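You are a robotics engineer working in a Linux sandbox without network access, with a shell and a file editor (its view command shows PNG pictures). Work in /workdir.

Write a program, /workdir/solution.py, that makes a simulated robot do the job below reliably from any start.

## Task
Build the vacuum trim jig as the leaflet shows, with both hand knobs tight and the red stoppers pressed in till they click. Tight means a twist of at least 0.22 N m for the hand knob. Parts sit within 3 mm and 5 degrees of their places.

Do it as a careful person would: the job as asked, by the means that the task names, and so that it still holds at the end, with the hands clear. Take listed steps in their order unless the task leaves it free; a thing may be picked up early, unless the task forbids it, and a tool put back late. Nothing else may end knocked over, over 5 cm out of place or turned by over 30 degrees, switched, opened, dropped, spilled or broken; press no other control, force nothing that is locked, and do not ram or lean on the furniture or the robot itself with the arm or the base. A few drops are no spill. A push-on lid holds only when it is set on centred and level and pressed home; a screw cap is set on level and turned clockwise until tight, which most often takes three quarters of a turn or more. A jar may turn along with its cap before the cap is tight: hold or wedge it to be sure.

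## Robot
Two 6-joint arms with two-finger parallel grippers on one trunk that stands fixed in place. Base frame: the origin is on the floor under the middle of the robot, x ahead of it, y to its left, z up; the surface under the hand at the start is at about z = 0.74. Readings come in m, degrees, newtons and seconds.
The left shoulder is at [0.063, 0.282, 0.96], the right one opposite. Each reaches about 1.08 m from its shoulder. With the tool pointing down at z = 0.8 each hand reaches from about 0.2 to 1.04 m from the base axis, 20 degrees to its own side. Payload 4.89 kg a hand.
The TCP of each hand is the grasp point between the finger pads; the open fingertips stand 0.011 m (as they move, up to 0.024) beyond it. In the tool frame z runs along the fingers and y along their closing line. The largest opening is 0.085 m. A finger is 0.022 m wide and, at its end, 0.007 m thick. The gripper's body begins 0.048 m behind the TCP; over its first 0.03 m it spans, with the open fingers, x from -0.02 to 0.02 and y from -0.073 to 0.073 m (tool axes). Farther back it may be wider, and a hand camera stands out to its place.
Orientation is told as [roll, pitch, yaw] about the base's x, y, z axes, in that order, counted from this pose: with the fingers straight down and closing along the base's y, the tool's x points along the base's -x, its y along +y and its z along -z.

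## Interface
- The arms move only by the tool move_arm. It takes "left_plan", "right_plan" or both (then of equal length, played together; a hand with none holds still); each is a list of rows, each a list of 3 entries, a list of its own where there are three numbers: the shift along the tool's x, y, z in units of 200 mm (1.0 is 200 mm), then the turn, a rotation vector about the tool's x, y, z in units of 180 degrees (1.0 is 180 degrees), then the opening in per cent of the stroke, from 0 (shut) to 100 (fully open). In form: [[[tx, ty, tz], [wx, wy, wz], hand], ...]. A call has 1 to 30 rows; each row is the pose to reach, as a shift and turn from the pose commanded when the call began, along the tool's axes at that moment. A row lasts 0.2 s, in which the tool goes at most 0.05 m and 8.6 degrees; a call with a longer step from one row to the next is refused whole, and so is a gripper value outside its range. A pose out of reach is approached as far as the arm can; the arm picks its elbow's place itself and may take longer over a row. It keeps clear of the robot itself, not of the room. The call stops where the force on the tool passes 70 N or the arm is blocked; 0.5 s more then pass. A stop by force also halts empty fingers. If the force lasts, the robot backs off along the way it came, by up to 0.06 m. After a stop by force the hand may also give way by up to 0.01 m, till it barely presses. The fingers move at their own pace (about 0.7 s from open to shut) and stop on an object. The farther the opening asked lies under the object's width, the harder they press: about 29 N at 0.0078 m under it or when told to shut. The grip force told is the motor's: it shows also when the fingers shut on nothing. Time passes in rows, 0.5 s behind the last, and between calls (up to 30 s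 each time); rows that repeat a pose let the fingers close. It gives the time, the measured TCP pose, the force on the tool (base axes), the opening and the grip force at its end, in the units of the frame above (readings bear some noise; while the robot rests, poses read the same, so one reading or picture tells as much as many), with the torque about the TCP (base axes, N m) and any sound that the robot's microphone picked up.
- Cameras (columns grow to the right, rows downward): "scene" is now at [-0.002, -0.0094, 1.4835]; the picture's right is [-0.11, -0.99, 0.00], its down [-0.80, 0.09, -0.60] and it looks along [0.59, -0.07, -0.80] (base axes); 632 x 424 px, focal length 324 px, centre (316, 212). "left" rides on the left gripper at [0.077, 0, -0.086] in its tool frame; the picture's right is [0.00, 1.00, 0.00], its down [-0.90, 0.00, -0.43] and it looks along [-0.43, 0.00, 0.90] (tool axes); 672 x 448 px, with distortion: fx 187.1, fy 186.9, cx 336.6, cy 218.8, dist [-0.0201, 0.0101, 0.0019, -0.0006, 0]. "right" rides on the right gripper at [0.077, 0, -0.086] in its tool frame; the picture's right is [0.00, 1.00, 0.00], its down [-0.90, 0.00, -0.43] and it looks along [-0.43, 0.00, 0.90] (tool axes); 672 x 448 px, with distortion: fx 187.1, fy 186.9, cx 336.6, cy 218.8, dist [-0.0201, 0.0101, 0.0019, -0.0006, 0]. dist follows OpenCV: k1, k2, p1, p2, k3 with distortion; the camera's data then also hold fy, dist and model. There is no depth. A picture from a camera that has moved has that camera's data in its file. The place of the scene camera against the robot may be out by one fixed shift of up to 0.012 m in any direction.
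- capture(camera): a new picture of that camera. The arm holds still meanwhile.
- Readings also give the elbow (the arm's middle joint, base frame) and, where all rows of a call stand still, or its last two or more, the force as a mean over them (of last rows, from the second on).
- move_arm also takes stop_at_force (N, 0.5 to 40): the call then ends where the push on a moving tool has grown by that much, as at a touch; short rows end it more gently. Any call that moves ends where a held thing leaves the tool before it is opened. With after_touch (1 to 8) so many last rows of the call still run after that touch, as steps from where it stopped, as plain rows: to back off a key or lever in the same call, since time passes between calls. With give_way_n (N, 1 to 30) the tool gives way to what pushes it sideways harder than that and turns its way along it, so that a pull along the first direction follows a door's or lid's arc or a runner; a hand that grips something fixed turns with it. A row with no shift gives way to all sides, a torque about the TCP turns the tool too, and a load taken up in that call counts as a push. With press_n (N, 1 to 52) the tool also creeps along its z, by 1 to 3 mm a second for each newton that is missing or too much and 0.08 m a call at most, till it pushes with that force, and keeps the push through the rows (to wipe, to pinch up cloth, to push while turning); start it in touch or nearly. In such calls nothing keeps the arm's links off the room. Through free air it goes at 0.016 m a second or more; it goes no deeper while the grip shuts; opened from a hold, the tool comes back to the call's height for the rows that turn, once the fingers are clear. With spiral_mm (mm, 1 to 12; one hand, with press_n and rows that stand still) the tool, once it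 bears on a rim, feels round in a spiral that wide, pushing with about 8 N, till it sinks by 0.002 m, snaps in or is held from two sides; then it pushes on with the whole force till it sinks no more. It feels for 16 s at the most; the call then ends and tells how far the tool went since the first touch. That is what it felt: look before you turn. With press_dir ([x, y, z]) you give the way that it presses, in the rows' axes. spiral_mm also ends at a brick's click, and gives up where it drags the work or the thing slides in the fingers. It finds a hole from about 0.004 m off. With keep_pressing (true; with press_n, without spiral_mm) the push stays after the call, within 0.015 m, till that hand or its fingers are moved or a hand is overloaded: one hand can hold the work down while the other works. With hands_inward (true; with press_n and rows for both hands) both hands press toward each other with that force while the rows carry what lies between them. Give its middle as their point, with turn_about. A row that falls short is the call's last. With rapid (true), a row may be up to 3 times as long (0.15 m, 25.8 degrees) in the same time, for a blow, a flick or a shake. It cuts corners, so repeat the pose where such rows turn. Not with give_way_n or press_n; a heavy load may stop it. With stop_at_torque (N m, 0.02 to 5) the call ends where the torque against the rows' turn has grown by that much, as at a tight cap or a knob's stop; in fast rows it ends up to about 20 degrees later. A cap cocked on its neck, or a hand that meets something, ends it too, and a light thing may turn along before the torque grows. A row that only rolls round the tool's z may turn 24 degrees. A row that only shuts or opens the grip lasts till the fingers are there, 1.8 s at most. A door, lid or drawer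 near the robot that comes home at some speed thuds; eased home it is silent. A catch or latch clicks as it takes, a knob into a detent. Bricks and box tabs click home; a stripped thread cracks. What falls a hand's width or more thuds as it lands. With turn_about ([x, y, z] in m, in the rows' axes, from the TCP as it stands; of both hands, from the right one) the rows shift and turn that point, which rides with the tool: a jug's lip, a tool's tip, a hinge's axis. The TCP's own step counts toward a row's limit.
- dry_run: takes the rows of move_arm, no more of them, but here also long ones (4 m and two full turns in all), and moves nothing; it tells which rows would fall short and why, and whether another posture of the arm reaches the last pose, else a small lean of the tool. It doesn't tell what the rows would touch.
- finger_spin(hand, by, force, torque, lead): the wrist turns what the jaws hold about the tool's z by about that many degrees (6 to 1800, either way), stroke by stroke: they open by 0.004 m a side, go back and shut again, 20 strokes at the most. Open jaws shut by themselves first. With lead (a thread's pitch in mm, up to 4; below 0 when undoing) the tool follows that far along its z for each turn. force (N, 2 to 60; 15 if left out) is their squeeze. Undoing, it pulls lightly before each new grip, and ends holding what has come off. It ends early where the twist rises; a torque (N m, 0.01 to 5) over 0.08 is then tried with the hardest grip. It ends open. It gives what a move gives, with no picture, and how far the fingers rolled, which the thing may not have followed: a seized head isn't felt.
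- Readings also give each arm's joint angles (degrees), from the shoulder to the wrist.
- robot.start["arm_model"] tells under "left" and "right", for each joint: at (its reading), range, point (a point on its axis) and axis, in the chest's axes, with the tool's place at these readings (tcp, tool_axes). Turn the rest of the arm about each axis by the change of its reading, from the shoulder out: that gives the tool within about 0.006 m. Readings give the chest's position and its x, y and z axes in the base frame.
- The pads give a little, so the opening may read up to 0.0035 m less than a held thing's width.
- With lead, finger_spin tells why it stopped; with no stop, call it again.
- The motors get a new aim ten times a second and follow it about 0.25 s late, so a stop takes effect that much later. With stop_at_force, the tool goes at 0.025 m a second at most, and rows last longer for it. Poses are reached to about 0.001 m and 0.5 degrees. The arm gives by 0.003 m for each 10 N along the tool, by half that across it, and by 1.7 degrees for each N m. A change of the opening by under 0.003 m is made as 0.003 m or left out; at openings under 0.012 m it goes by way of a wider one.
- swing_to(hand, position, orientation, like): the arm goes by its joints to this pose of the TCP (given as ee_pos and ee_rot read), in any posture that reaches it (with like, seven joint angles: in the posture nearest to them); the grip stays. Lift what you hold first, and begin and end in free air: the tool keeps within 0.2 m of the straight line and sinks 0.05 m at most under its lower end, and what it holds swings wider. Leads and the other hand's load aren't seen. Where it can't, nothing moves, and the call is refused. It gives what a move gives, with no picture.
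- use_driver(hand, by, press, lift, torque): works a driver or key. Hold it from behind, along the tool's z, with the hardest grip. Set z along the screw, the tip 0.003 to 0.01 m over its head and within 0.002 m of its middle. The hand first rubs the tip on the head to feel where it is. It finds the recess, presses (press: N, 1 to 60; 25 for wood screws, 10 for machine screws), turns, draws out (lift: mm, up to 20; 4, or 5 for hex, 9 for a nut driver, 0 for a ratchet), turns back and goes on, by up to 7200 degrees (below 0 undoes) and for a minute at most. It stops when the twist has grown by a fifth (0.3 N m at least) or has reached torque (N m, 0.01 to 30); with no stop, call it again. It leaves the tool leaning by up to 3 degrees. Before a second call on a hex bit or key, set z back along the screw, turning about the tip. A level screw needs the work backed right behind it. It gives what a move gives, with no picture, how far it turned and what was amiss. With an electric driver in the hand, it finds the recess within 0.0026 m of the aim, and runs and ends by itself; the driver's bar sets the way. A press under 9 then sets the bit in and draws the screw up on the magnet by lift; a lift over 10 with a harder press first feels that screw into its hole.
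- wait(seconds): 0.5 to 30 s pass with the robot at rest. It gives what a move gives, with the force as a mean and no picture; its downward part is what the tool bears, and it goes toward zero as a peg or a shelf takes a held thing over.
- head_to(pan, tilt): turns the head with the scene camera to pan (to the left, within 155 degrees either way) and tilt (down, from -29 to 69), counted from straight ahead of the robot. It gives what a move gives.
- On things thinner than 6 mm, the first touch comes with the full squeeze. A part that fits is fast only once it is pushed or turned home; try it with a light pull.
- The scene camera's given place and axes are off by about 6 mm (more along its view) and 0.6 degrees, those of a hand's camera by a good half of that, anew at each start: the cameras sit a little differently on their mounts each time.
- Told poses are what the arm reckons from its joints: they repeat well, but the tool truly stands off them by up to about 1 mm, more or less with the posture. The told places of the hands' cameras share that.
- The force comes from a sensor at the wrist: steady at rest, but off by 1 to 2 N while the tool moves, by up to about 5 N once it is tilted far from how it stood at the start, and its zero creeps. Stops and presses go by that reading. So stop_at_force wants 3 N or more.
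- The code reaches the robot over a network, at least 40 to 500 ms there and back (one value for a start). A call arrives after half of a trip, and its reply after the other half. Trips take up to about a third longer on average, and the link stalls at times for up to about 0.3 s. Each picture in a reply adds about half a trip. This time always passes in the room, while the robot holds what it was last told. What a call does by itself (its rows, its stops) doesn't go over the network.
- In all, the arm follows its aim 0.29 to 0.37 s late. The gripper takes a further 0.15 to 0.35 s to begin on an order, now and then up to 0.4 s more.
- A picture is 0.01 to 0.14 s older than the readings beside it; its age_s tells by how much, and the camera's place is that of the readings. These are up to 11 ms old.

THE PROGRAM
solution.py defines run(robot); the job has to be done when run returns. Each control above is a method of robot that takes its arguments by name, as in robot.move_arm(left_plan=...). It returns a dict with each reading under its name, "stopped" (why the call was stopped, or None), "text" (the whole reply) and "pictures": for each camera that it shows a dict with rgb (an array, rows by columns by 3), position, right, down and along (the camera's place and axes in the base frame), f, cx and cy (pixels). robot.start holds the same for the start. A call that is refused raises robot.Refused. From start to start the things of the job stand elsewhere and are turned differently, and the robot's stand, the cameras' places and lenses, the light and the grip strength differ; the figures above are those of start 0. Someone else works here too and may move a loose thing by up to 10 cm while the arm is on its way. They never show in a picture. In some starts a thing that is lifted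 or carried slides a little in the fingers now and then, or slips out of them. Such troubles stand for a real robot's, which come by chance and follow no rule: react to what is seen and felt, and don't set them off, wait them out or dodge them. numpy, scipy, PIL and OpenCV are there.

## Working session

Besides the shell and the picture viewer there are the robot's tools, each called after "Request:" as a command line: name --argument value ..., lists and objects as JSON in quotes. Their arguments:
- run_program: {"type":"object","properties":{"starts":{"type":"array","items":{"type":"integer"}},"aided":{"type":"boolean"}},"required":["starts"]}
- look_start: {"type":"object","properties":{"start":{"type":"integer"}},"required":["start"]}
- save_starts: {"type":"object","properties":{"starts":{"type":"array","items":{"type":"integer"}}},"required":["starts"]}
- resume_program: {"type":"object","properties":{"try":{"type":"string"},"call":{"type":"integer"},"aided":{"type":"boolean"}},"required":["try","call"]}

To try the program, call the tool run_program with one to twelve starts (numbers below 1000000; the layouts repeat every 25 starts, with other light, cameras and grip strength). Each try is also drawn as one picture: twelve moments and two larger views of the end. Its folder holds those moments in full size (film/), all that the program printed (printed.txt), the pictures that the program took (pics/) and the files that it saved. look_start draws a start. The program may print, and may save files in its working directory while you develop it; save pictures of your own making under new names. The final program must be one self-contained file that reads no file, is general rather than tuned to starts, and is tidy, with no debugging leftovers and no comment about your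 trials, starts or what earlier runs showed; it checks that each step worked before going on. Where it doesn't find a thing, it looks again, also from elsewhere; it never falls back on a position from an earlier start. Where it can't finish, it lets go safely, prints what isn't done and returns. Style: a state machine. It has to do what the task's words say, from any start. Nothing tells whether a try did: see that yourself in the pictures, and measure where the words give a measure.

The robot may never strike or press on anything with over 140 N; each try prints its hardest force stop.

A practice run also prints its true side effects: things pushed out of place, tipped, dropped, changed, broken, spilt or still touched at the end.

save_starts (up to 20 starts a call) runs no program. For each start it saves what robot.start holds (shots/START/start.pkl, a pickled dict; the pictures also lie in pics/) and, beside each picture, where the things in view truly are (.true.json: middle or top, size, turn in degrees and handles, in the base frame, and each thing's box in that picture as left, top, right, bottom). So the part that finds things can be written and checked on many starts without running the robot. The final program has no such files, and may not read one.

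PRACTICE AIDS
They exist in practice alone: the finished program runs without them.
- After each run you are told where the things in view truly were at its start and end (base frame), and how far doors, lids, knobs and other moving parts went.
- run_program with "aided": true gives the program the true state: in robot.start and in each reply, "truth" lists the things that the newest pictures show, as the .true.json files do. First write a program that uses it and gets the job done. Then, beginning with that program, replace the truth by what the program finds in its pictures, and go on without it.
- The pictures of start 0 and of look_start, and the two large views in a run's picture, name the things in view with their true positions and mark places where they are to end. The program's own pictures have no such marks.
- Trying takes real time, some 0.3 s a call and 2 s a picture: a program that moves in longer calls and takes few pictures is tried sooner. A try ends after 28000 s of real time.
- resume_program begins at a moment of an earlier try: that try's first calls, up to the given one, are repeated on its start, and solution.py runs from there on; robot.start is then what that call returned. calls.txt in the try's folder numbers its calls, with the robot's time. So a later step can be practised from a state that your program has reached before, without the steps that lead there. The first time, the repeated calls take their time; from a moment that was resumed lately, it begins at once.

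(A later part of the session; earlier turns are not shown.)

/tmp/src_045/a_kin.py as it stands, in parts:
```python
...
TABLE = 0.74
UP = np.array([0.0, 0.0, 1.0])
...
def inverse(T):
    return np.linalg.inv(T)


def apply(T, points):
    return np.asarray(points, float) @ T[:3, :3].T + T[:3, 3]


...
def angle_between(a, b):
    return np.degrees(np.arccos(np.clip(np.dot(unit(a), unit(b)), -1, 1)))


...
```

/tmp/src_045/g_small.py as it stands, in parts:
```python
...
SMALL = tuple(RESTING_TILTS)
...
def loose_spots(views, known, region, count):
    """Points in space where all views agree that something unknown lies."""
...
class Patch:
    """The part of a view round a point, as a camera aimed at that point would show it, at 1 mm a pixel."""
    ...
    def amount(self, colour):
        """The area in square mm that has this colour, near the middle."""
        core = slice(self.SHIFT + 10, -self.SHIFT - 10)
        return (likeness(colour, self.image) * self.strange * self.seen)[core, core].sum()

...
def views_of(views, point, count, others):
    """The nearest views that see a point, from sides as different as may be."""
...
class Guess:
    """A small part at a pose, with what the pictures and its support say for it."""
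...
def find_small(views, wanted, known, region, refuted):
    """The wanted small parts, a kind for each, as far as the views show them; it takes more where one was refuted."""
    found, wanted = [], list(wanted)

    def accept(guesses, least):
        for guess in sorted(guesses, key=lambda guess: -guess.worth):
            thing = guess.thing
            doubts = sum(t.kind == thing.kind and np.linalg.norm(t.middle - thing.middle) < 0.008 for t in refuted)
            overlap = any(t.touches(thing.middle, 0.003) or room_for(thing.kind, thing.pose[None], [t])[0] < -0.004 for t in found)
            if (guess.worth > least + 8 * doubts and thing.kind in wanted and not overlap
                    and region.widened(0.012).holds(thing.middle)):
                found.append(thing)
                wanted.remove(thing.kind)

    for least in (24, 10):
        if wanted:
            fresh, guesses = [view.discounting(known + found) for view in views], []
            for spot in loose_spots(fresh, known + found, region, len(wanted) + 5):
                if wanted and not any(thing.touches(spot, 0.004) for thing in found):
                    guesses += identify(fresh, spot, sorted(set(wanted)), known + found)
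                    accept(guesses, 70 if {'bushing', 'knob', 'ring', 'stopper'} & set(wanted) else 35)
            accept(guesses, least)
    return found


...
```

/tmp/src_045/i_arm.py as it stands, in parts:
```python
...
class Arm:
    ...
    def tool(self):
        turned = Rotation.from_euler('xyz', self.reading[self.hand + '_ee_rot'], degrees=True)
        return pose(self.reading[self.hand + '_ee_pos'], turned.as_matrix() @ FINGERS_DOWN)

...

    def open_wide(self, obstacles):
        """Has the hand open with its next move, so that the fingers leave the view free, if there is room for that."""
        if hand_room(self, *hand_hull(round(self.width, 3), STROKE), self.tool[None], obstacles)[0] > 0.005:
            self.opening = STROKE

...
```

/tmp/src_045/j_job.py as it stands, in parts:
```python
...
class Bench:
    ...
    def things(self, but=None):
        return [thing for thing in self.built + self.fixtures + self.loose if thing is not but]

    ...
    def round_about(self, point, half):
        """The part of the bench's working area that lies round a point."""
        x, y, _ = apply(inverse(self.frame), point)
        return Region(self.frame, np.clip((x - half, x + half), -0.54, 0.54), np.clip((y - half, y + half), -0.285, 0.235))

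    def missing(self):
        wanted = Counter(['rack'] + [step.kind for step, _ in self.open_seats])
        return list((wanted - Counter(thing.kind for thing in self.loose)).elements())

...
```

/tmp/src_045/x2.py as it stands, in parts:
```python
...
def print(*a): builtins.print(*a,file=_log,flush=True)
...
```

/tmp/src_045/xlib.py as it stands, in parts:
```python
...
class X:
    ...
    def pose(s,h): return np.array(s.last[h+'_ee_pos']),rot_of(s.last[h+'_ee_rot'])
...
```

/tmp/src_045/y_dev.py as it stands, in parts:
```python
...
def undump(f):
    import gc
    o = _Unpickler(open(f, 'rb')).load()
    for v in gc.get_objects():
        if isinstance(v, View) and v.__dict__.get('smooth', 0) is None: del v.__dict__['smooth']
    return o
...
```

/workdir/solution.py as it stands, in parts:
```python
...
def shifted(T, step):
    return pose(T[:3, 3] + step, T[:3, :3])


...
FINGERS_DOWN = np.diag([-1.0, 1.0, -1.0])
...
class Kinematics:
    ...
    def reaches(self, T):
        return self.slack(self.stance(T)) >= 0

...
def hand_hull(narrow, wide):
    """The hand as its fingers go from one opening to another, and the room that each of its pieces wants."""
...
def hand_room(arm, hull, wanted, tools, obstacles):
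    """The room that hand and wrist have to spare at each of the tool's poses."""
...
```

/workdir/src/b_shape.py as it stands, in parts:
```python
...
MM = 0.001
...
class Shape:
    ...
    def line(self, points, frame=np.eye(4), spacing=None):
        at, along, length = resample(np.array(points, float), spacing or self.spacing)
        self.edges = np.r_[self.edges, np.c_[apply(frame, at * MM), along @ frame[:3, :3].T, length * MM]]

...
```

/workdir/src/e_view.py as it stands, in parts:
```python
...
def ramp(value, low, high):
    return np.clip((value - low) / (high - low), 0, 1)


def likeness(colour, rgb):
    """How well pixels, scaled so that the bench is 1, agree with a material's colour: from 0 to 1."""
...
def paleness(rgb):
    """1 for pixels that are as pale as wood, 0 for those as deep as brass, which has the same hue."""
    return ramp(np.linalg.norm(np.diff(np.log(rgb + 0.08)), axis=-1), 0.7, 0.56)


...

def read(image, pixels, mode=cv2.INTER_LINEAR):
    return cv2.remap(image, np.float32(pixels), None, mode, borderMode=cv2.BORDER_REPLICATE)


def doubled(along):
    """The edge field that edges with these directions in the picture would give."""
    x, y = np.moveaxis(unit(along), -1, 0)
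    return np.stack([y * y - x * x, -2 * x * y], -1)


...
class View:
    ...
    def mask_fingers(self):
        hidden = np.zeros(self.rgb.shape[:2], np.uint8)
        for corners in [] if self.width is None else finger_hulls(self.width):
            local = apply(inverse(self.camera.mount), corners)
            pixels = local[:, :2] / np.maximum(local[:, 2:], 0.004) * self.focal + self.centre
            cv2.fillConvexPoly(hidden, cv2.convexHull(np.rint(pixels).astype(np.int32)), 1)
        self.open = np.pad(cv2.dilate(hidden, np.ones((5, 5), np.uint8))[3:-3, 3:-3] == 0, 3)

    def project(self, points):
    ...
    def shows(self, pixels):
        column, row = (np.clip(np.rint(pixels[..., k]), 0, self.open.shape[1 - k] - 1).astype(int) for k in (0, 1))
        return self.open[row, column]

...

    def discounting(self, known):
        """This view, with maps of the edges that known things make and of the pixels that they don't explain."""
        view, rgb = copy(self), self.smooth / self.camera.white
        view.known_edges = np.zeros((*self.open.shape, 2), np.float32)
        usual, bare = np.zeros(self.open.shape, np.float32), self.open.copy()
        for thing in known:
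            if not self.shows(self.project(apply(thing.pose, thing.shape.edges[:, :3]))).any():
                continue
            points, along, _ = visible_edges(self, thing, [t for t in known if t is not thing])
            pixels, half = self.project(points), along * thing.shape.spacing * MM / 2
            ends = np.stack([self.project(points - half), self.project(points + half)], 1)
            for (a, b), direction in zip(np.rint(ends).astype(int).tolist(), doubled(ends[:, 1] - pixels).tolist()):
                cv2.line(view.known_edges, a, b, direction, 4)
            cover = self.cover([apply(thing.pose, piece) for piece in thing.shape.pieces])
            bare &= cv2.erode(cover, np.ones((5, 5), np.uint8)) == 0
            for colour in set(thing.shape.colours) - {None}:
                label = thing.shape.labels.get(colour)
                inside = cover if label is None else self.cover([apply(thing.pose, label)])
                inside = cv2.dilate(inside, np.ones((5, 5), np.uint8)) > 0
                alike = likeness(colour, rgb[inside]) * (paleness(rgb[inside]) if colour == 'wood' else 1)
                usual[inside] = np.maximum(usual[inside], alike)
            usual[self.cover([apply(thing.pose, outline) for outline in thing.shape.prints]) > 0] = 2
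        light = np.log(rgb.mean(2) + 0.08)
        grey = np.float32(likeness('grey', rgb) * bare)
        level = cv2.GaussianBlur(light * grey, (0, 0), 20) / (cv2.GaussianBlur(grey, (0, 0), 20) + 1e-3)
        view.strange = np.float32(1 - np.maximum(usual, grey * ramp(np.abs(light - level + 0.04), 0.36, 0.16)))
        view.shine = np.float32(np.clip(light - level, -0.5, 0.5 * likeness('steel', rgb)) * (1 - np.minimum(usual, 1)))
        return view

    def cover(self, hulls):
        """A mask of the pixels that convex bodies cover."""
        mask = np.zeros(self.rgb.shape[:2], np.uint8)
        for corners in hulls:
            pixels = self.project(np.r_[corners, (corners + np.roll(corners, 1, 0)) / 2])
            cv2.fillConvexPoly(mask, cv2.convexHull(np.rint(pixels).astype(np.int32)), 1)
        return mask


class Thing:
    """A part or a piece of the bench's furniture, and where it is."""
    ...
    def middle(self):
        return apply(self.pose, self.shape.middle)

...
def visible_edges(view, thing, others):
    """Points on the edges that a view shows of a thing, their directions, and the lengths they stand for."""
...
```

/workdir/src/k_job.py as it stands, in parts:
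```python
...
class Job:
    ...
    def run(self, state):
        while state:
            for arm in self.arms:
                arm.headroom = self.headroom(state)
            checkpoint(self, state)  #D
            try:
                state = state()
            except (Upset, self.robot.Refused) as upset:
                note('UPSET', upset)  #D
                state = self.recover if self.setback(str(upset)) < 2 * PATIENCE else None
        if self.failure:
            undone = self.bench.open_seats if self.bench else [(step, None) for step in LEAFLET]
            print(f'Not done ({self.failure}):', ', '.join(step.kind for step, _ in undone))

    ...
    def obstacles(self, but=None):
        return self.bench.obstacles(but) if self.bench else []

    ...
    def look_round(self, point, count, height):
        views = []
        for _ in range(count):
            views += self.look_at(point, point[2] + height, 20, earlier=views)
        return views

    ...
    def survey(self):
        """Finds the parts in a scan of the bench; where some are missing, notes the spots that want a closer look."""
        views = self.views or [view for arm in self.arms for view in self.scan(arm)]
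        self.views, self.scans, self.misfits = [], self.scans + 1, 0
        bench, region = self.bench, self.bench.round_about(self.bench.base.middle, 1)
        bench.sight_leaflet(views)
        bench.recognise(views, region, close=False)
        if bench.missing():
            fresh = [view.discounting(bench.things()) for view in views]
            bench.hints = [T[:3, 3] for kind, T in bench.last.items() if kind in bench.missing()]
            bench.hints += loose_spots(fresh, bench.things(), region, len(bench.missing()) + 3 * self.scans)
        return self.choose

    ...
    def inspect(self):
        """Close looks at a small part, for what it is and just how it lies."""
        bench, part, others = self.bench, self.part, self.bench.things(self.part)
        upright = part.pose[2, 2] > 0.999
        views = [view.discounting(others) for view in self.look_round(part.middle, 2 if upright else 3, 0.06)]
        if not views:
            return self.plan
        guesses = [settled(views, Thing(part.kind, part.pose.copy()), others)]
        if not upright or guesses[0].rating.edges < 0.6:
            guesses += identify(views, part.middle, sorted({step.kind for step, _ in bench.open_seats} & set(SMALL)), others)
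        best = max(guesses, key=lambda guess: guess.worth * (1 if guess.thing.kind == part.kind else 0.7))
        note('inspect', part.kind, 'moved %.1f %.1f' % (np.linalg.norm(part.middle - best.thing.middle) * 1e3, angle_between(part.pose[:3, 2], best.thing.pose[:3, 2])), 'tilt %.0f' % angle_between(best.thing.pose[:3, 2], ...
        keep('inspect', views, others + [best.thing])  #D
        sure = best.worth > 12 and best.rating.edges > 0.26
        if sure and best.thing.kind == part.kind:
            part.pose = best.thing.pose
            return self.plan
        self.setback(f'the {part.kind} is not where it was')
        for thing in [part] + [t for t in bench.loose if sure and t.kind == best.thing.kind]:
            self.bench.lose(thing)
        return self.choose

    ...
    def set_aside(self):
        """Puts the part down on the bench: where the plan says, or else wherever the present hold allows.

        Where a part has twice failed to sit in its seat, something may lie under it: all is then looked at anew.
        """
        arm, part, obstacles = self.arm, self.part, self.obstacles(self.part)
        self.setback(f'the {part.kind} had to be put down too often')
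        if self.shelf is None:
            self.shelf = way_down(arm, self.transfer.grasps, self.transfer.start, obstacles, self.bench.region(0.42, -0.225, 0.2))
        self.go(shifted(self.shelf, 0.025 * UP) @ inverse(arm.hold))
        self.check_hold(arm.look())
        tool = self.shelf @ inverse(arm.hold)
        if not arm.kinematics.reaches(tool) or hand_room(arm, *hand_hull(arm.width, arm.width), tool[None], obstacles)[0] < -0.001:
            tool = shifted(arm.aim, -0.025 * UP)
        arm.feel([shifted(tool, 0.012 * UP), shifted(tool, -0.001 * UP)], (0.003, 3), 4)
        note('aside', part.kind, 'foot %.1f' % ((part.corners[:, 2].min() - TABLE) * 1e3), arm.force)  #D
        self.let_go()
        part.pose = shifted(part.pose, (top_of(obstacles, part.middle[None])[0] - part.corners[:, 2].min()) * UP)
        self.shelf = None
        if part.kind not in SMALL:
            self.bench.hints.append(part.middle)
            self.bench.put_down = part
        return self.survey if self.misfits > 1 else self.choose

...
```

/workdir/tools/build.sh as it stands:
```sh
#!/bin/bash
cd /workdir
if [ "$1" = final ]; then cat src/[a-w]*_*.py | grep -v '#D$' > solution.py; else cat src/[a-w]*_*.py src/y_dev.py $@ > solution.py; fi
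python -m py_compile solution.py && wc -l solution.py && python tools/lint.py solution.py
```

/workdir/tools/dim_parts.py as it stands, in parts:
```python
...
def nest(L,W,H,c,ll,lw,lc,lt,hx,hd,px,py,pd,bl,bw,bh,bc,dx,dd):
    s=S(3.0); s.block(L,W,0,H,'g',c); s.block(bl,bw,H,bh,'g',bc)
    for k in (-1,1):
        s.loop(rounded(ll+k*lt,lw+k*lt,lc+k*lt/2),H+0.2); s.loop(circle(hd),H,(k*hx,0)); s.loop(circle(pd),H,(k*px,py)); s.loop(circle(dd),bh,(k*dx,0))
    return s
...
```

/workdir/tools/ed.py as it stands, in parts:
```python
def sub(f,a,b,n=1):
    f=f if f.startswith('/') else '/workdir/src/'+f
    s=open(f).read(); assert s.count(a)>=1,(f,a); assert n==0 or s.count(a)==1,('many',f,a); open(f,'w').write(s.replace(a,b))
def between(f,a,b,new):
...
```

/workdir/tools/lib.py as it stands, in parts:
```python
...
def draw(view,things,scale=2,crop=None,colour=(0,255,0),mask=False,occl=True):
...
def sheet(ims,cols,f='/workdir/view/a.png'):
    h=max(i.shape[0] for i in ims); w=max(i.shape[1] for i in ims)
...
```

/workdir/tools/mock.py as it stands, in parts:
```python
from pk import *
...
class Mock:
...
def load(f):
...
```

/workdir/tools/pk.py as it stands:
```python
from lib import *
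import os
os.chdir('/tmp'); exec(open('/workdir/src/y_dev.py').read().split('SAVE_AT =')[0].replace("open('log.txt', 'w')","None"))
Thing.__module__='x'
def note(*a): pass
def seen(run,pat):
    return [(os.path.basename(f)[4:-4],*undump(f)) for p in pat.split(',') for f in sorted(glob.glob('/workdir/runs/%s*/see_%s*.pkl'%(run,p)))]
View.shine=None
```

```bash
cd /workdir/tools; export OMP_NUM_THREADS=1 OPENBLAS_NUM_THREADS=1
cat > /tmp/knob.py <<'E'
from mock import *
import os
ims=[]
for run in ('043_start104','043_start113','043_start119','045_start127','045_start136','045_start130'):
    job,m=load(sorted(glob.glob('/workdir/runs/%s/state_*'%run))[-1]); b=job.bench
    S=[s for s in seen(run,'*seated') if s[2][-1].kind in ('dowel','stopper') or s[2][-1].kind=='knob' and sum(t.kind=='knob' and t.middle[2]>TABLE+0.1 for t in s[2])==2]
    vs=[s[1][0] for s in S]
    for knob in [t for t in b.built if t.kind=='knob']:
        known=[t for t in b.things() if t is not knob and t.kind not in ('crown','stopper','dowel')]
        extra_=[t for t in b.built if t.kind in ('stopper','dowel')]
        known+=extra_
        mine=views_of(vs,knob.middle,3,known)
        fresh=[v.discounting(known) for v in mine]
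        reg=b.round_about(knob.middle,0.14)
        spots=loose_spots(fresh,known,reg,6)
        d=[np.linalg.norm((p-knob.middle)[:2])*1e3 for p in spots]
        am=np.mean([Patch(v,knob.middle,known).amount('black') for v in fresh])
        f=find_small(mine,['knob'],known,reg,[])
        g=Guess(fresh,Thing('knob',knob.pose),known)
        print(run,len(mine),'spots',np.round(d),'black %.0f'%am,'true worth %.0f edges %.2f'%(g.worth,g.rating.edges),'found',[(np.round((t.middle-knob.middle)*1e3),round(angle_between(t.pose[:3,2],UP))) for t in f])
        u=mine[0].project(knob.middle[None])[0]; x,y=int(u[0]),int(u[1]); ims.append(draw(mine[0],[],2,(x-60,y-50,x+60,y+50)))
sheet(ims,4)
E
PYTHONPATH=.:$PYTHONPATH timeout 500 python /tmp/knob.py; grep -n "class Rating" -A42 ../src/e_view.py
```

```text
   0.0 began Sun Dec 27 02:48:19 2026
043_start104 3 spots [ 38.  12. 140.  38.  89.  68.] black 19 true worth 31 edges 0.47 found []
043_start104 3 spots [147.  38.  23. 119.  76.  25.] black 20 true worth 43 edges 0.59 found []
043_start113 3 spots [195.  38.  22.  87. 111.  23.] black 33 true worth 32 edges 0.54 found []
043_start113 3 spots [ 32.  84.  22.  39. 124.  65.] black 35 true worth 2 edges 0.35 found []
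043_start119 3 spots [ 22.  20. 141.  72. 136. 104.] black 9 true worth 25 edges 0.51 found []
043_start119 3 spots [167.  38. 143.  68. 139.  88.] black 46 true worth 33 edges 0.47 found []
045_start127 3 spots [150.  20.  41.  25. 140. 133.] black 12 true worth 45 edges 0.50 found []
045_start127 3 spots [173.  18.  23.  42. 124.  84.] black 14 true worth 41 edges 0.60 found []
045_start136 3 spots [ 14.  18.  41. 137.  96. 149.] black 2 true worth 43 edges 0.56 found []
045_start136 3 spots [ 38. 140. 158.  12.  71. 143.] black 22 true worth 41 edges 0.51 found []
045_start130 3 spots [132.  38.  71.  16.  38.  56.] black 26 true worth 41 edges 0.52 found []
045_start130 3 spots [ 18. 141.  27.  24.  80. 136.] black 9 true worth 28 edges 0.55 found []
352:class Rating:
353-    """How well pictures bear out a thing at its pose: the shares of its edges and its colour that they show."""
354-
355-    def __init__(self, views, thing, others=()):
356-        found = agreed = self.length = self.area = self.evidence = 0.0
357-        shape = thing.shape
358-        self.gloss = 0  #D
359-        for view in views:
360-            rows = edge_offsets(view, thing, 1.4, others)
361-            pixels = view.project(rows[:, :3])
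362-            crowd = np.exp(-((pixels[:, None] - pixels) ** 2).sum(-1) / 4) @ rows[:, 8] * 0.85
363-            length = rows[:, 8] / np.maximum(crowd, 1)
364-            found += length @ (rows[:, 7] * np.exp(-rows[:, 6] ** 2))
365-            self.length += length.sum()
366-            points = apply(thing.pose, shape.faces[:, :3])
367-            area = shape.showing(apply(inverse(thing.pose), view.eye)[None])[0]
368-            area[area > 0] *= view.sees(points[area > 0], others)
369-            area *= (view.focal[0] / np.linalg.norm(points - view.eye, axis=1) / 3) ** 2
370-            if view.shine is not None and 'steel' in shape.colours:
371-                gleam = shape.gleam(apply(inverse(thing.pose), view.eye)[None], thing.pose[None, 2, :3], area[None])[0]
372-                self.evidence += GLOSS * gleam @ read(view.shine, view.project(points)[None])[0]
373-                self.gloss += gleam @ read(view.shine, view.project(points)[None])[0]  #D
374-            for colour in set(shape.colours[area > 0]):
375-                mine = (shape.colours == colour) & (area > 0)
376-                pixels = view.project(points[mine])[None]
377-                rgb, strange = view.sample(pixels)[0], 1 if view.strange is None else read(view.strange, pixels)[0]
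378-                agreed += area[mine] @ likeness(colour, rgb)
379-                self.evidence += area[mine] @ worth_of(colour, rgb, np.maximum(strange, 0))
380-            self.area += area.sum()
381-        self.edges = found / max(self.length, 1)
382-        self.colour = agreed / max(self.area, 1)
383-        self.evidence += found - 0.3 * self.length
384-        self.borne_out = self.edges + 0.5 * self.colour > 0.88
```

View /workdir/view/a.png

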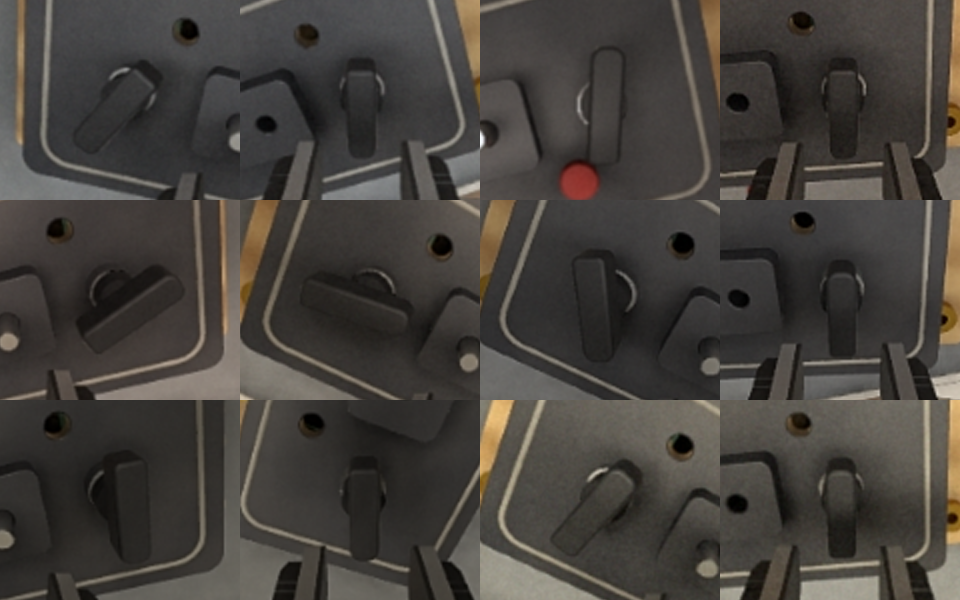

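```bash
cd /workdir/tools; export OMP_NUM_THREADS=1 OPENBLAS_NUM_THREADS=1
cat > /tmp/p.py <<'E'
from ed import *
between('e_view.py','    def discounting(self, known):','    def cover(self, hulls):','''    def discounting(self, known, sought=()):
        """This view, with maps of the edges that known things make and of the pixels that they don't explain."""
        view, rgb = copy(self), self.smooth / self.camera.white
        view.known_edges = np.zeros((*self.open.shape, 2), np.float32)
        usual, bare, light = np.zeros(self.open.shape, np.float32), self.open.copy(), np.log(rgb.mean(2) + 0.08)
        for thing in known:
            if not self.shows(self.project(apply(thing.pose, thing.shape.edges[:, :3]))).any():
                continue
            points, along, _ = visible_edges(self, thing, [t for t in known if t is not thing])
            pixels, half = self.project(points), along * thing.shape.spacing * MM / 2
            ends = np.stack([self.project(points - half), self.project(points + half)], 1)
            for (a, b), direction in zip(np.rint(ends).astype(int).tolist(), doubled(ends[:, 1] - pixels).tolist()):
                cv2.line(view.known_edges, a, b, direction, 4)
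            cover = self.cover([apply(thing.pose, piece) for piece in thing.shape.pieces])
            bare &= ~shrunk(cover)
            for colour in set(thing.shape.colours) - {None}:
                label = thing.shape.labels.get(colour)
                inside = grown(cover if label is None else self.cover([apply(thing.pose, label)]))
                alike = likeness(colour, rgb[inside]) * (paleness(rgb[inside]) if colour == 'wood' else 1)
                if thing.kind == 'nest' and 'knob' in sought:
                    alike *= 1 - self.dark_patches(thing, light)[inside]
                usual[inside] = np.maximum(usual[inside], alike)
            usual[self.cover([apply(thing.pose, outline) for outline in thing.shape.prints]) > 0] = 2
        grey = np.float32(likeness('grey', rgb) * bare)
        level = local_mean(light, grey)
        view.strange = np.float32(1 - np.maximum(usual, grey * ramp(np.abs(light - level + 0.04), 0.36, 0.16)))
        view.shine = np.float32(np.clip(light - level, -0.5, 0.5 * likeness('steel', rgb)) * (1 - np.minimum(usual, 1)))
        return view

    def dark_patches(self, nest, light):
        """From 0 to 1: where the flat tops of the nest look darker than round about, as a knob that lies there does."""
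        plate, boss = nest.shape.pieces
        plate, boss, boss_top = (self.cover([apply(nest.pose, corners)])
                                 for corners in (plate[plate[:, 2] > 0.011], boss, boss[boss[:, 2] > 0.027]))
        flat = (shrunk(plate) & ~grown(boss) | shrunk(boss_top)) & self.open
        level = local_mean(light, np.float32(flat * likeness('black', self.smooth / self.camera.white)))
        return flat * ramp(level - light, 0.02, 0.12)

''')
sub('e_view.py','''def read(image, pixels''','''def grown(mask):
    return cv2.dilate(mask, np.ones((5, 5), np.uint8)) > 0


def shrunk(mask):
    return cv2.erode(mask, np.ones((5, 5), np.uint8)) > 0


def local_mean(image, weights):
    return cv2.GaussianBlur(image * weights, (0, 0), 20) / (cv2.GaussianBlur(weights, (0, 0), 20) + 1e-3)


def read(image, pixels''')
sub('e_view.py','np.pad(cv2.dilate(hidden, np.ones((5, 5), np.uint8))[3:-3, 3:-3] == 0, 3)','np.pad(~grown(hidden)[3:-3, 3:-3], 3)')
sub('g_small.py','[view.discounting(known + found) for view in views]','[view.discounting(known + found, wanted) for view in views]')
sub('k_job.py','fresh = [view.discounting(bench.things()) for view in views]','fresh = [view.discounting(bench.things(), bench.missing()) for view in views]')
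sub('k_job.py','views = [view.discounting(others) for view in self.look_round(','views = [view.discounting(others, [part.kind]) for view in self.look_round(')
sub('/tmp/knob.py','v.discounting(known)',"v.discounting(known,['knob'])")
sub('/tmp/knob.py',"ims.append(draw(mine[0],[],2,(x-60,y-50,x+60,y+50)))","w=copy(mine[0]); w.rgb=np.uint8(np.dstack([np.clip(fresh[0].strange,0,1)*255]*3)); ims.append(draw(w,[],1,(x-150,y-110,x+150,y+110)))")
E
PYTHONPATH=.:$PYTHONPATH python /tmp/p.py; PYTHONPATH=.:$PYTHONPATH timeout 500 python /tmp/knob.py
```

```text
   0.0 began Sun Dec 27 02:51:50 2026
043_start104 3 spots [ 38.   9.  38. 137.  65. 102.] black 399 true worth 73 edges 0.47 found [(array([-0.,  0.,  1.]), 0)]
043_start104 3 spots [147.  13.  18. 119.  76.  84.] black 528 true worth 102 edges 0.59 found [(array([-0., -0., -0.]), 0)]
043_start113 3 spots [195.  18.  23.  38.  65. 140.] black 437 true worth 87 edges 0.54 found [(array([-0., -0., -1.]), 0)]
043_start113 3 spots [ 16.  27. 133.  84. 137.  39.] black 563 true worth 59 edges 0.35 found [(array([-1.,  2., -2.]), 0)]
043_start119 3 spots [ 20.  24. 141.  41. 116.  72.] black 539 true worth 99 edges 0.51 found [(array([-0.,  0., -1.]), 0)]
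043_start119 3 spots [167. 124.  24.  38.  27. 139.] black 587 true worth 99 edges 0.47 found [(array([-1., 10., -1.]), 0)]
045_start127 3 spots [150.  22.  20.  41. 133. 140.] black 586 true worth 126 edges 0.50 found [(array([ 0.,  0., -0.]), 0)]
045_start127 3 spots [173.  16.  12.  22.  42. 137.] black 552 true worth 103 edges 0.60 found [(array([ 0., -0., -0.]), 0)]
045_start136 3 spots [ 13.  18.  41. 134. 137.  60.] black 562 true worth 114 edges 0.56 found [(array([ 0., -0., -0.]), 0)]
045_start136 3 spots [ 22.  24. 132.  40. 136. 158.] black 505 true worth 114 edges 0.51 found [(array([ 1., -1., -0.]), 0)]
045_start130 3 spots [132.  11.  41.  20.  71. 137.] black 550 true worth 103 edges 0.52 found [(array([ 1., -0., -1.]), 2)]
045_start130 3 spots [ 24.  11.  20. 141. 116. 100.] black 529 true worth 85 edges 0.55 found [(array([ 0.,  0., -1.]), 0)]
```

View /workdir/view/a.png

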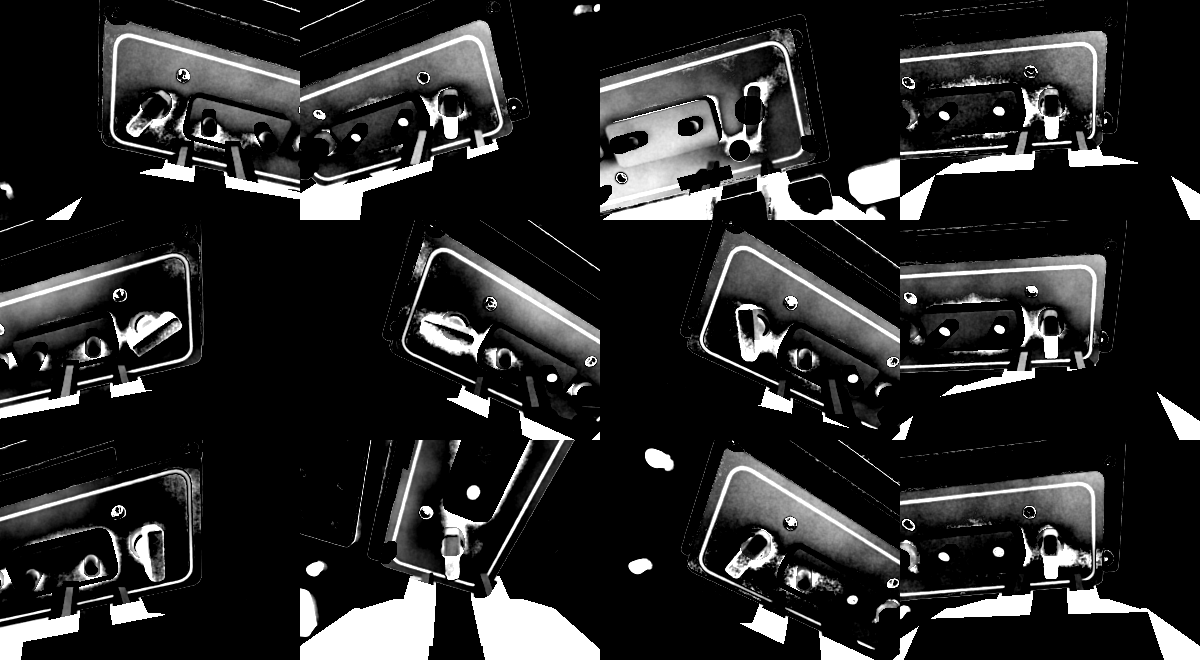

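```bash
cd /workdir/tools; export OMP_NUM_THREADS=1 OPENBLAS_NUM_THREADS=1
cat > /tmp/ph.py <<'E'
from mock import *
for run in ('043_start104','043_start113','043_start119','045_start127','045_start136','045_start130','045_start121','043_start120'):
    S=seen(run,'*studs'); out=run
    tag=S[-1][0][:4]
    st=[f for f in sorted(glob.glob('/workdir/runs/%s/state_*'%run)) if f.split('state_')[1][:4]<=tag][-1]
    job,m=load(st); b=job.bench
    vs=S[-1][1]+[s[1][0] for s in seen(run,'*seated') if s[2][-1].kind in ('ring','nest') and s[0][:4]<=tag][-1:]
    known=b.things(); reg=b.round_about(b.base.middle,0.14)
    for kind in ('knob','bushing'):
        f=find_small(vs,[kind],known,reg,[])
        fresh=[v.discounting(known,[kind]) for v in vs]
        out+=' | %s '%kind+str([(np.round(apply(inverse(b.frame),t.middle)*1e3),'%.0f %.2f'%((g:=Guess(fresh,t,known)).worth,g.rating.edges)) for t in f])
    print(out,flush=True)
E
cat > /tmp/reg.py <<'E'
from mock import *
import os
lib.keep=lambda *a:None
for run in sys.argv[1:]:
    f=sorted(glob.glob('/workdir/runs/%s/see_*survey.pkl'%run))[0]
    vs,things=undump(f)
    known=[t for t in things if t.kind not in SMALL]; old=[t for t in things if t.kind in SMALL]
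    job,m=load(sorted(glob.glob('/workdir/runs/%s/state_*'%run))[0]); b=job.bench
    t0=time.time()
    new=find_small(vs,[k for k in SMALL for _ in range(2)],known,b.round_about(b.base.middle,1),[])
    d=lambda t,ts:min([np.linalg.norm(t.middle-o.middle) for o in ts if o.kind==t.kind],default=1)
    print(run,len(old),len(new),'%.0fs'%(time.time()-t0),'new only',[(t.kind,np.round(apply(inverse(b.frame),t.middle)*1e3)) for t in new if d(t,old)>0.003],'old only',[(t.kind,np.round(apply(inverse(b.frame),t.middle)*1e3)) for t in old if d(t,new)>0.003],flush=True)
E
export PYTHONPATH=.:$PYTHONPATH
( timeout 280 python /tmp/ph.py; timeout 250 python /tmp/reg.py 045_start178 045_start191 045_start135 045_start127 045_start130 ) > /tmp/o1.txt 2>&1 &
timeout 500 python /tmp/reg.py 043_start104 043_start107 043_start108 043_start113 043_start118 043_start119 043_start120 045_start121 045_start123 045_start136 > /tmp/o2.txt 2>&1; wait; cat /tmp/o1.txt /tmp/o2.txt
```

```text
   0.0 began Sun Dec 27 02:53:04 2026
043_start104 | knob [] | bushing []
043_start113 | knob [] | bushing []
043_start119 | knob [] | bushing []
045_start127 | knob [] | bushing []
045_start136 | knob [] | bushing []
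045_start130 | knob [] | bushing []
045_start121 | knob [] | bushing []
043_start120 | knob [] | bushing []
   0.0 began Sun Dec 27 02:56:15 2026
045_start178 12 12 45s new only [] old only []
045_start191 12 12 34s new only [] old only []
045_start135 12 12 50s new only [] old only []
045_start127 12 12 37s new only [] old only []
045_start130 12 12 29s new only [] old only []
   0.0 began Sun Dec 27 02:53:04 2026
043_start104 12 12 32s new only [] old only []
043_start107 12 12 29s new only [] old only []
043_start108 12 12 32s new only [] old only []
043_start113 11 11 35s new only [] old only []
043_start118 12 12 25s new only [] old only []
043_start119 12 12 27s new only [] old only []
043_start120 12 12 47s new only [] old only []
045_start121 12 12 30s new only [] old only []
045_start123 12 12 32s new only [] old only []
045_start136 12 12 32s new only [] old only []
```

```bash
cd /workdir/tools; cat > /tmp/p.py <<'E'
from ed import *
sub('k_job.py','''            except (Upset, self.robot.Refused) as upset:''','''            except (Upset, self.robot.Refused, np.linalg.LinAlgError) as upset:''')
E
PYTHONPATH=.:$PYTHONPATH python /tmp/p.py; cd ..; tools/build.sh final; cp solution.py /tmp/final_a.py
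grep -nE "note\(|keep\(|checkpoint|pickle|open\(|truth|aided|#D|print\(" solution.py; echo "--- comments"; grep -nE "#" solution.py | grep -v -- "# ------" | cut -c1-170; echo "--- words"; grep -niE "\b(starts?|runs?|earlier runs?|debug|todo|layout)\b" solution.py | grep -E '"""|#' | cut -c1-160; awk 'length>135' solution.py | wc -l; python -m pyflakes solution.py 2>&1 | head; python -c "
import solution; print(solution.run, len(solution.SHAPES))"
```

```text
2870 solution.py
undefined {}
unused ['_', '__init__']
2327:            print(f'Not done ({self.failure}):', ', '.join(step.kind for step, _ in undone))
--- comments
231:        self.edges = np.zeros((0, 7))      # point, direction, length
232:        self.barrels = np.zeros((0, 8))    # point on the axis, axis, radius, length
233:        self.balls = []                    # middle, radius
234:        self.faces = np.zeros((0, 7))      # point, normal, area
236:        self.pieces = []                   # corners of each solid
237:        self.prints = []                   # outlines of printed areas
238:        self.labels = {}                   # for a colour that only a label has: its outline
601:GLOSS = 3.0    # the weight of steel's lights and shades against its edges and its colour
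1092:         (['plain wall', 'baffle', 'hose wall'], 0, 55))    # kinds of one outline, height of their foot and of their top face
1504:LEAST_GAP, WIDEST_GAP = 0.003, 0.007    # between an open finger and the part
1505:KNOB_SWING = 0.056                      # the opening at which the fingers swing round a knob's bar
1508:UNSTEADY = [('stopper', 69)]            # a part may be found at this tilt, but does not stay so when it is put down
1842:BRISK, GENTLE, LADEN, SLOW, CREEP = (0.08, 18), (0.05, 12), (0.03, 10), (0.005, 2), (0.0015, 1)    # m and degrees a row
1869:        self.shunned = []    # poses at which a grasp has failed
1870:        self.headroom = 0    # kept over all known things, against what may lie on them unseen
2067:PITCH, TIGHT = 0.00125, 0.31    # the studs' thread, and the twist in N m that a knob is given
2077:IN_SIGHT, FAINT = 0.42, 0.24    # the least share of its edges that a close view shows of a thing, and of a small dull one
2086:        self.seats = {}         # for each built part: its pose on the base as the leaflet has it
2087:        self.last = {}          # for each kind: how the part lay that was lost last
2088:        self.hints = []         # spots that want a close look
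2089:        self.doubted = []       # lost parts that may yet stand where they were
2090:        self.refuted = []       # parts that were not found again where they had been seen
2091:        self.put_down = None    # a part that has not been looked at since it left the hand
2092:        self.cramped = set()    # parts that no grasp was found for
2300:PATIENCE = 20    # setbacks in a row after which the job is given up
2335:    # ---- moving and looking
2382:    # ---- states: getting to know the bench
2456:    # ---- states: taking a part
2654:    # ---- states: fitting a part
2844:    # ---- states: troubles, and the end
--- words
1854:    """Rows along a path that start and end gently."""
2
python3.13: No module named pyflakes
<function run at 0x7f31c1f5e480> 19
```

```bash
cd /workdir; python - <<'E'
import symtable,builtins,solution
def walk(t):
    for s in t.get_symbols():
        if t.get_type()!='module' and s.is_global() and s.is_referenced() and not hasattr(solution,s.get_name()) and not hasattr(builtins,s.get_name()): print('UNDEFINED',t.get_name(),s.get_name())
        if t.get_type()=='function' and s.is_local() and s.is_assigned() and not s.is_referenced() and s.get_name()!='_' and not any(s.get_name() in c.get_identifiers() for c in t.get_children()): print('unused',t.get_name(),s.get_name())
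    for c in t.get_children(): walk(c)
walk(symtable.symtable(open('solution.py').read(),'solution.py','exec'))
E
awk 'length>135{print NR": "$0}' solution.py; rm -rf __pycache__
```

```text
unused wrist_joints radius
unused wrist_joints height
unused wrist_joints c
unused wrist_joints s
unused genexpr shift
unused __init__ size
unused paint contour
unused skin contour
unused skin area
unused skin levels
unused skin heights
unused genexpr k
unused genexpr tail
unused nearest_views points
unused find_large kinds
unused attitudes spins
unused views_of around
unused identify colour
unused identify best
unused identify place
unused identify tilts
unused find_fallen kinds
unused genexpr tilt
unused face_grasps low
unused face_grasps high
unused free_spots probe
unused relay_transfer a
unused pinch_transfer groups
unused pinch_transfer centred
unused drag_transfer bearing
unused slack moved
unused viewpoint around
unused viewpoint others
unused lying_on rests
unused plan drops
303:         self.faces = np.r_[self.faces, np.c_[(normals * diameter / 2 + z * UP) * MM, normals, np.full(60, np.pi * (diameter * MM) ** 2 / 60)]]
2683:         if not arm.kinematics.reaches(low) or hand_room(arm, *hand_hull(arm.width, arm.width), low[None], self.obstacles(part))[0] < -0.001:
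```

```bash
cd /workdir/tools; cat > /tmp/p.py <<'E'
from ed import *
sub('b_shape.py','''        self.faces = np.r_[self.faces, np.c_[(normals * diameter / 2 + z * UP) * MM, normals, np.full(60, np.pi * (diameter * MM) ** 2 / 60)]]
''','''        areas = np.full(60, np.pi * (diameter * MM) ** 2 / 60)
        self.faces = np.r_[self.faces, np.c_[(normals * diameter / 2 + z * UP) * MM, normals, areas]]
''')
sub('k_job.py','''        if not arm.kinematics.reaches(low) or hand_room(arm, *hand_hull(arm.width, arm.width), low[None], self.obstacles(part))[0] < -0.001:
''','''        if not arm.fits(low, self.obstacles(part)):
''')
sub('k_job.py','''        if not arm.kinematics.reaches(tool) or hand_room(arm, *hand_hull(arm.width, arm.width), tool[None], obstacles)[0] < -0.001:
''','''        if not arm.fits(tool, obstacles):
''')
sub('i_arm.py','''    def open_wide(self, obstacles):''','''    def fits(self, tool, obstacles):
        """Whether the hand, as it is shut now, can stand at a pose."""
        room = hand_room(self, *hand_hull(self.width, self.width), tool[None], obstacles)[0]
        return self.kinematics.reaches(tool) and room >= -0.001

    def open_wide(self, obstacles):''')
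E
PYTHONPATH=.:$PYTHONPATH python /tmp/p.py
cat > /tmp/p.py <<'E'
from mock import *
job,m=load('/workdir/runs/043_start105/state_0233_410.6.pkl'); a=job.arm
print(a.fits(a.home,job.obstacles()), a.fits(shifted(a.home,2*UP),job.obstacles()), a.fits(pose(job.bench.base.middle,FINGERS_DOWN),job.obstacles()))
E
PYTHONPATH=.:$PYTHONPATH python /tmp/p.py; cd ..; tools/build.sh final; cp solution.py /tmp/final_a.py; rm -rf /tmp/src_046; cp -r src /tmp/src_046; python -c "import solution"; rm -rf __pycache__; md5sum solution.py
```

```text
   0.0 began Sun Dec 27 03:00:23 2026
True False False
2876 solution.py
undefined {}
unused ['_', '__init__']
1c4ba440ad3875e97d4f29c6387df868  solution.py
```

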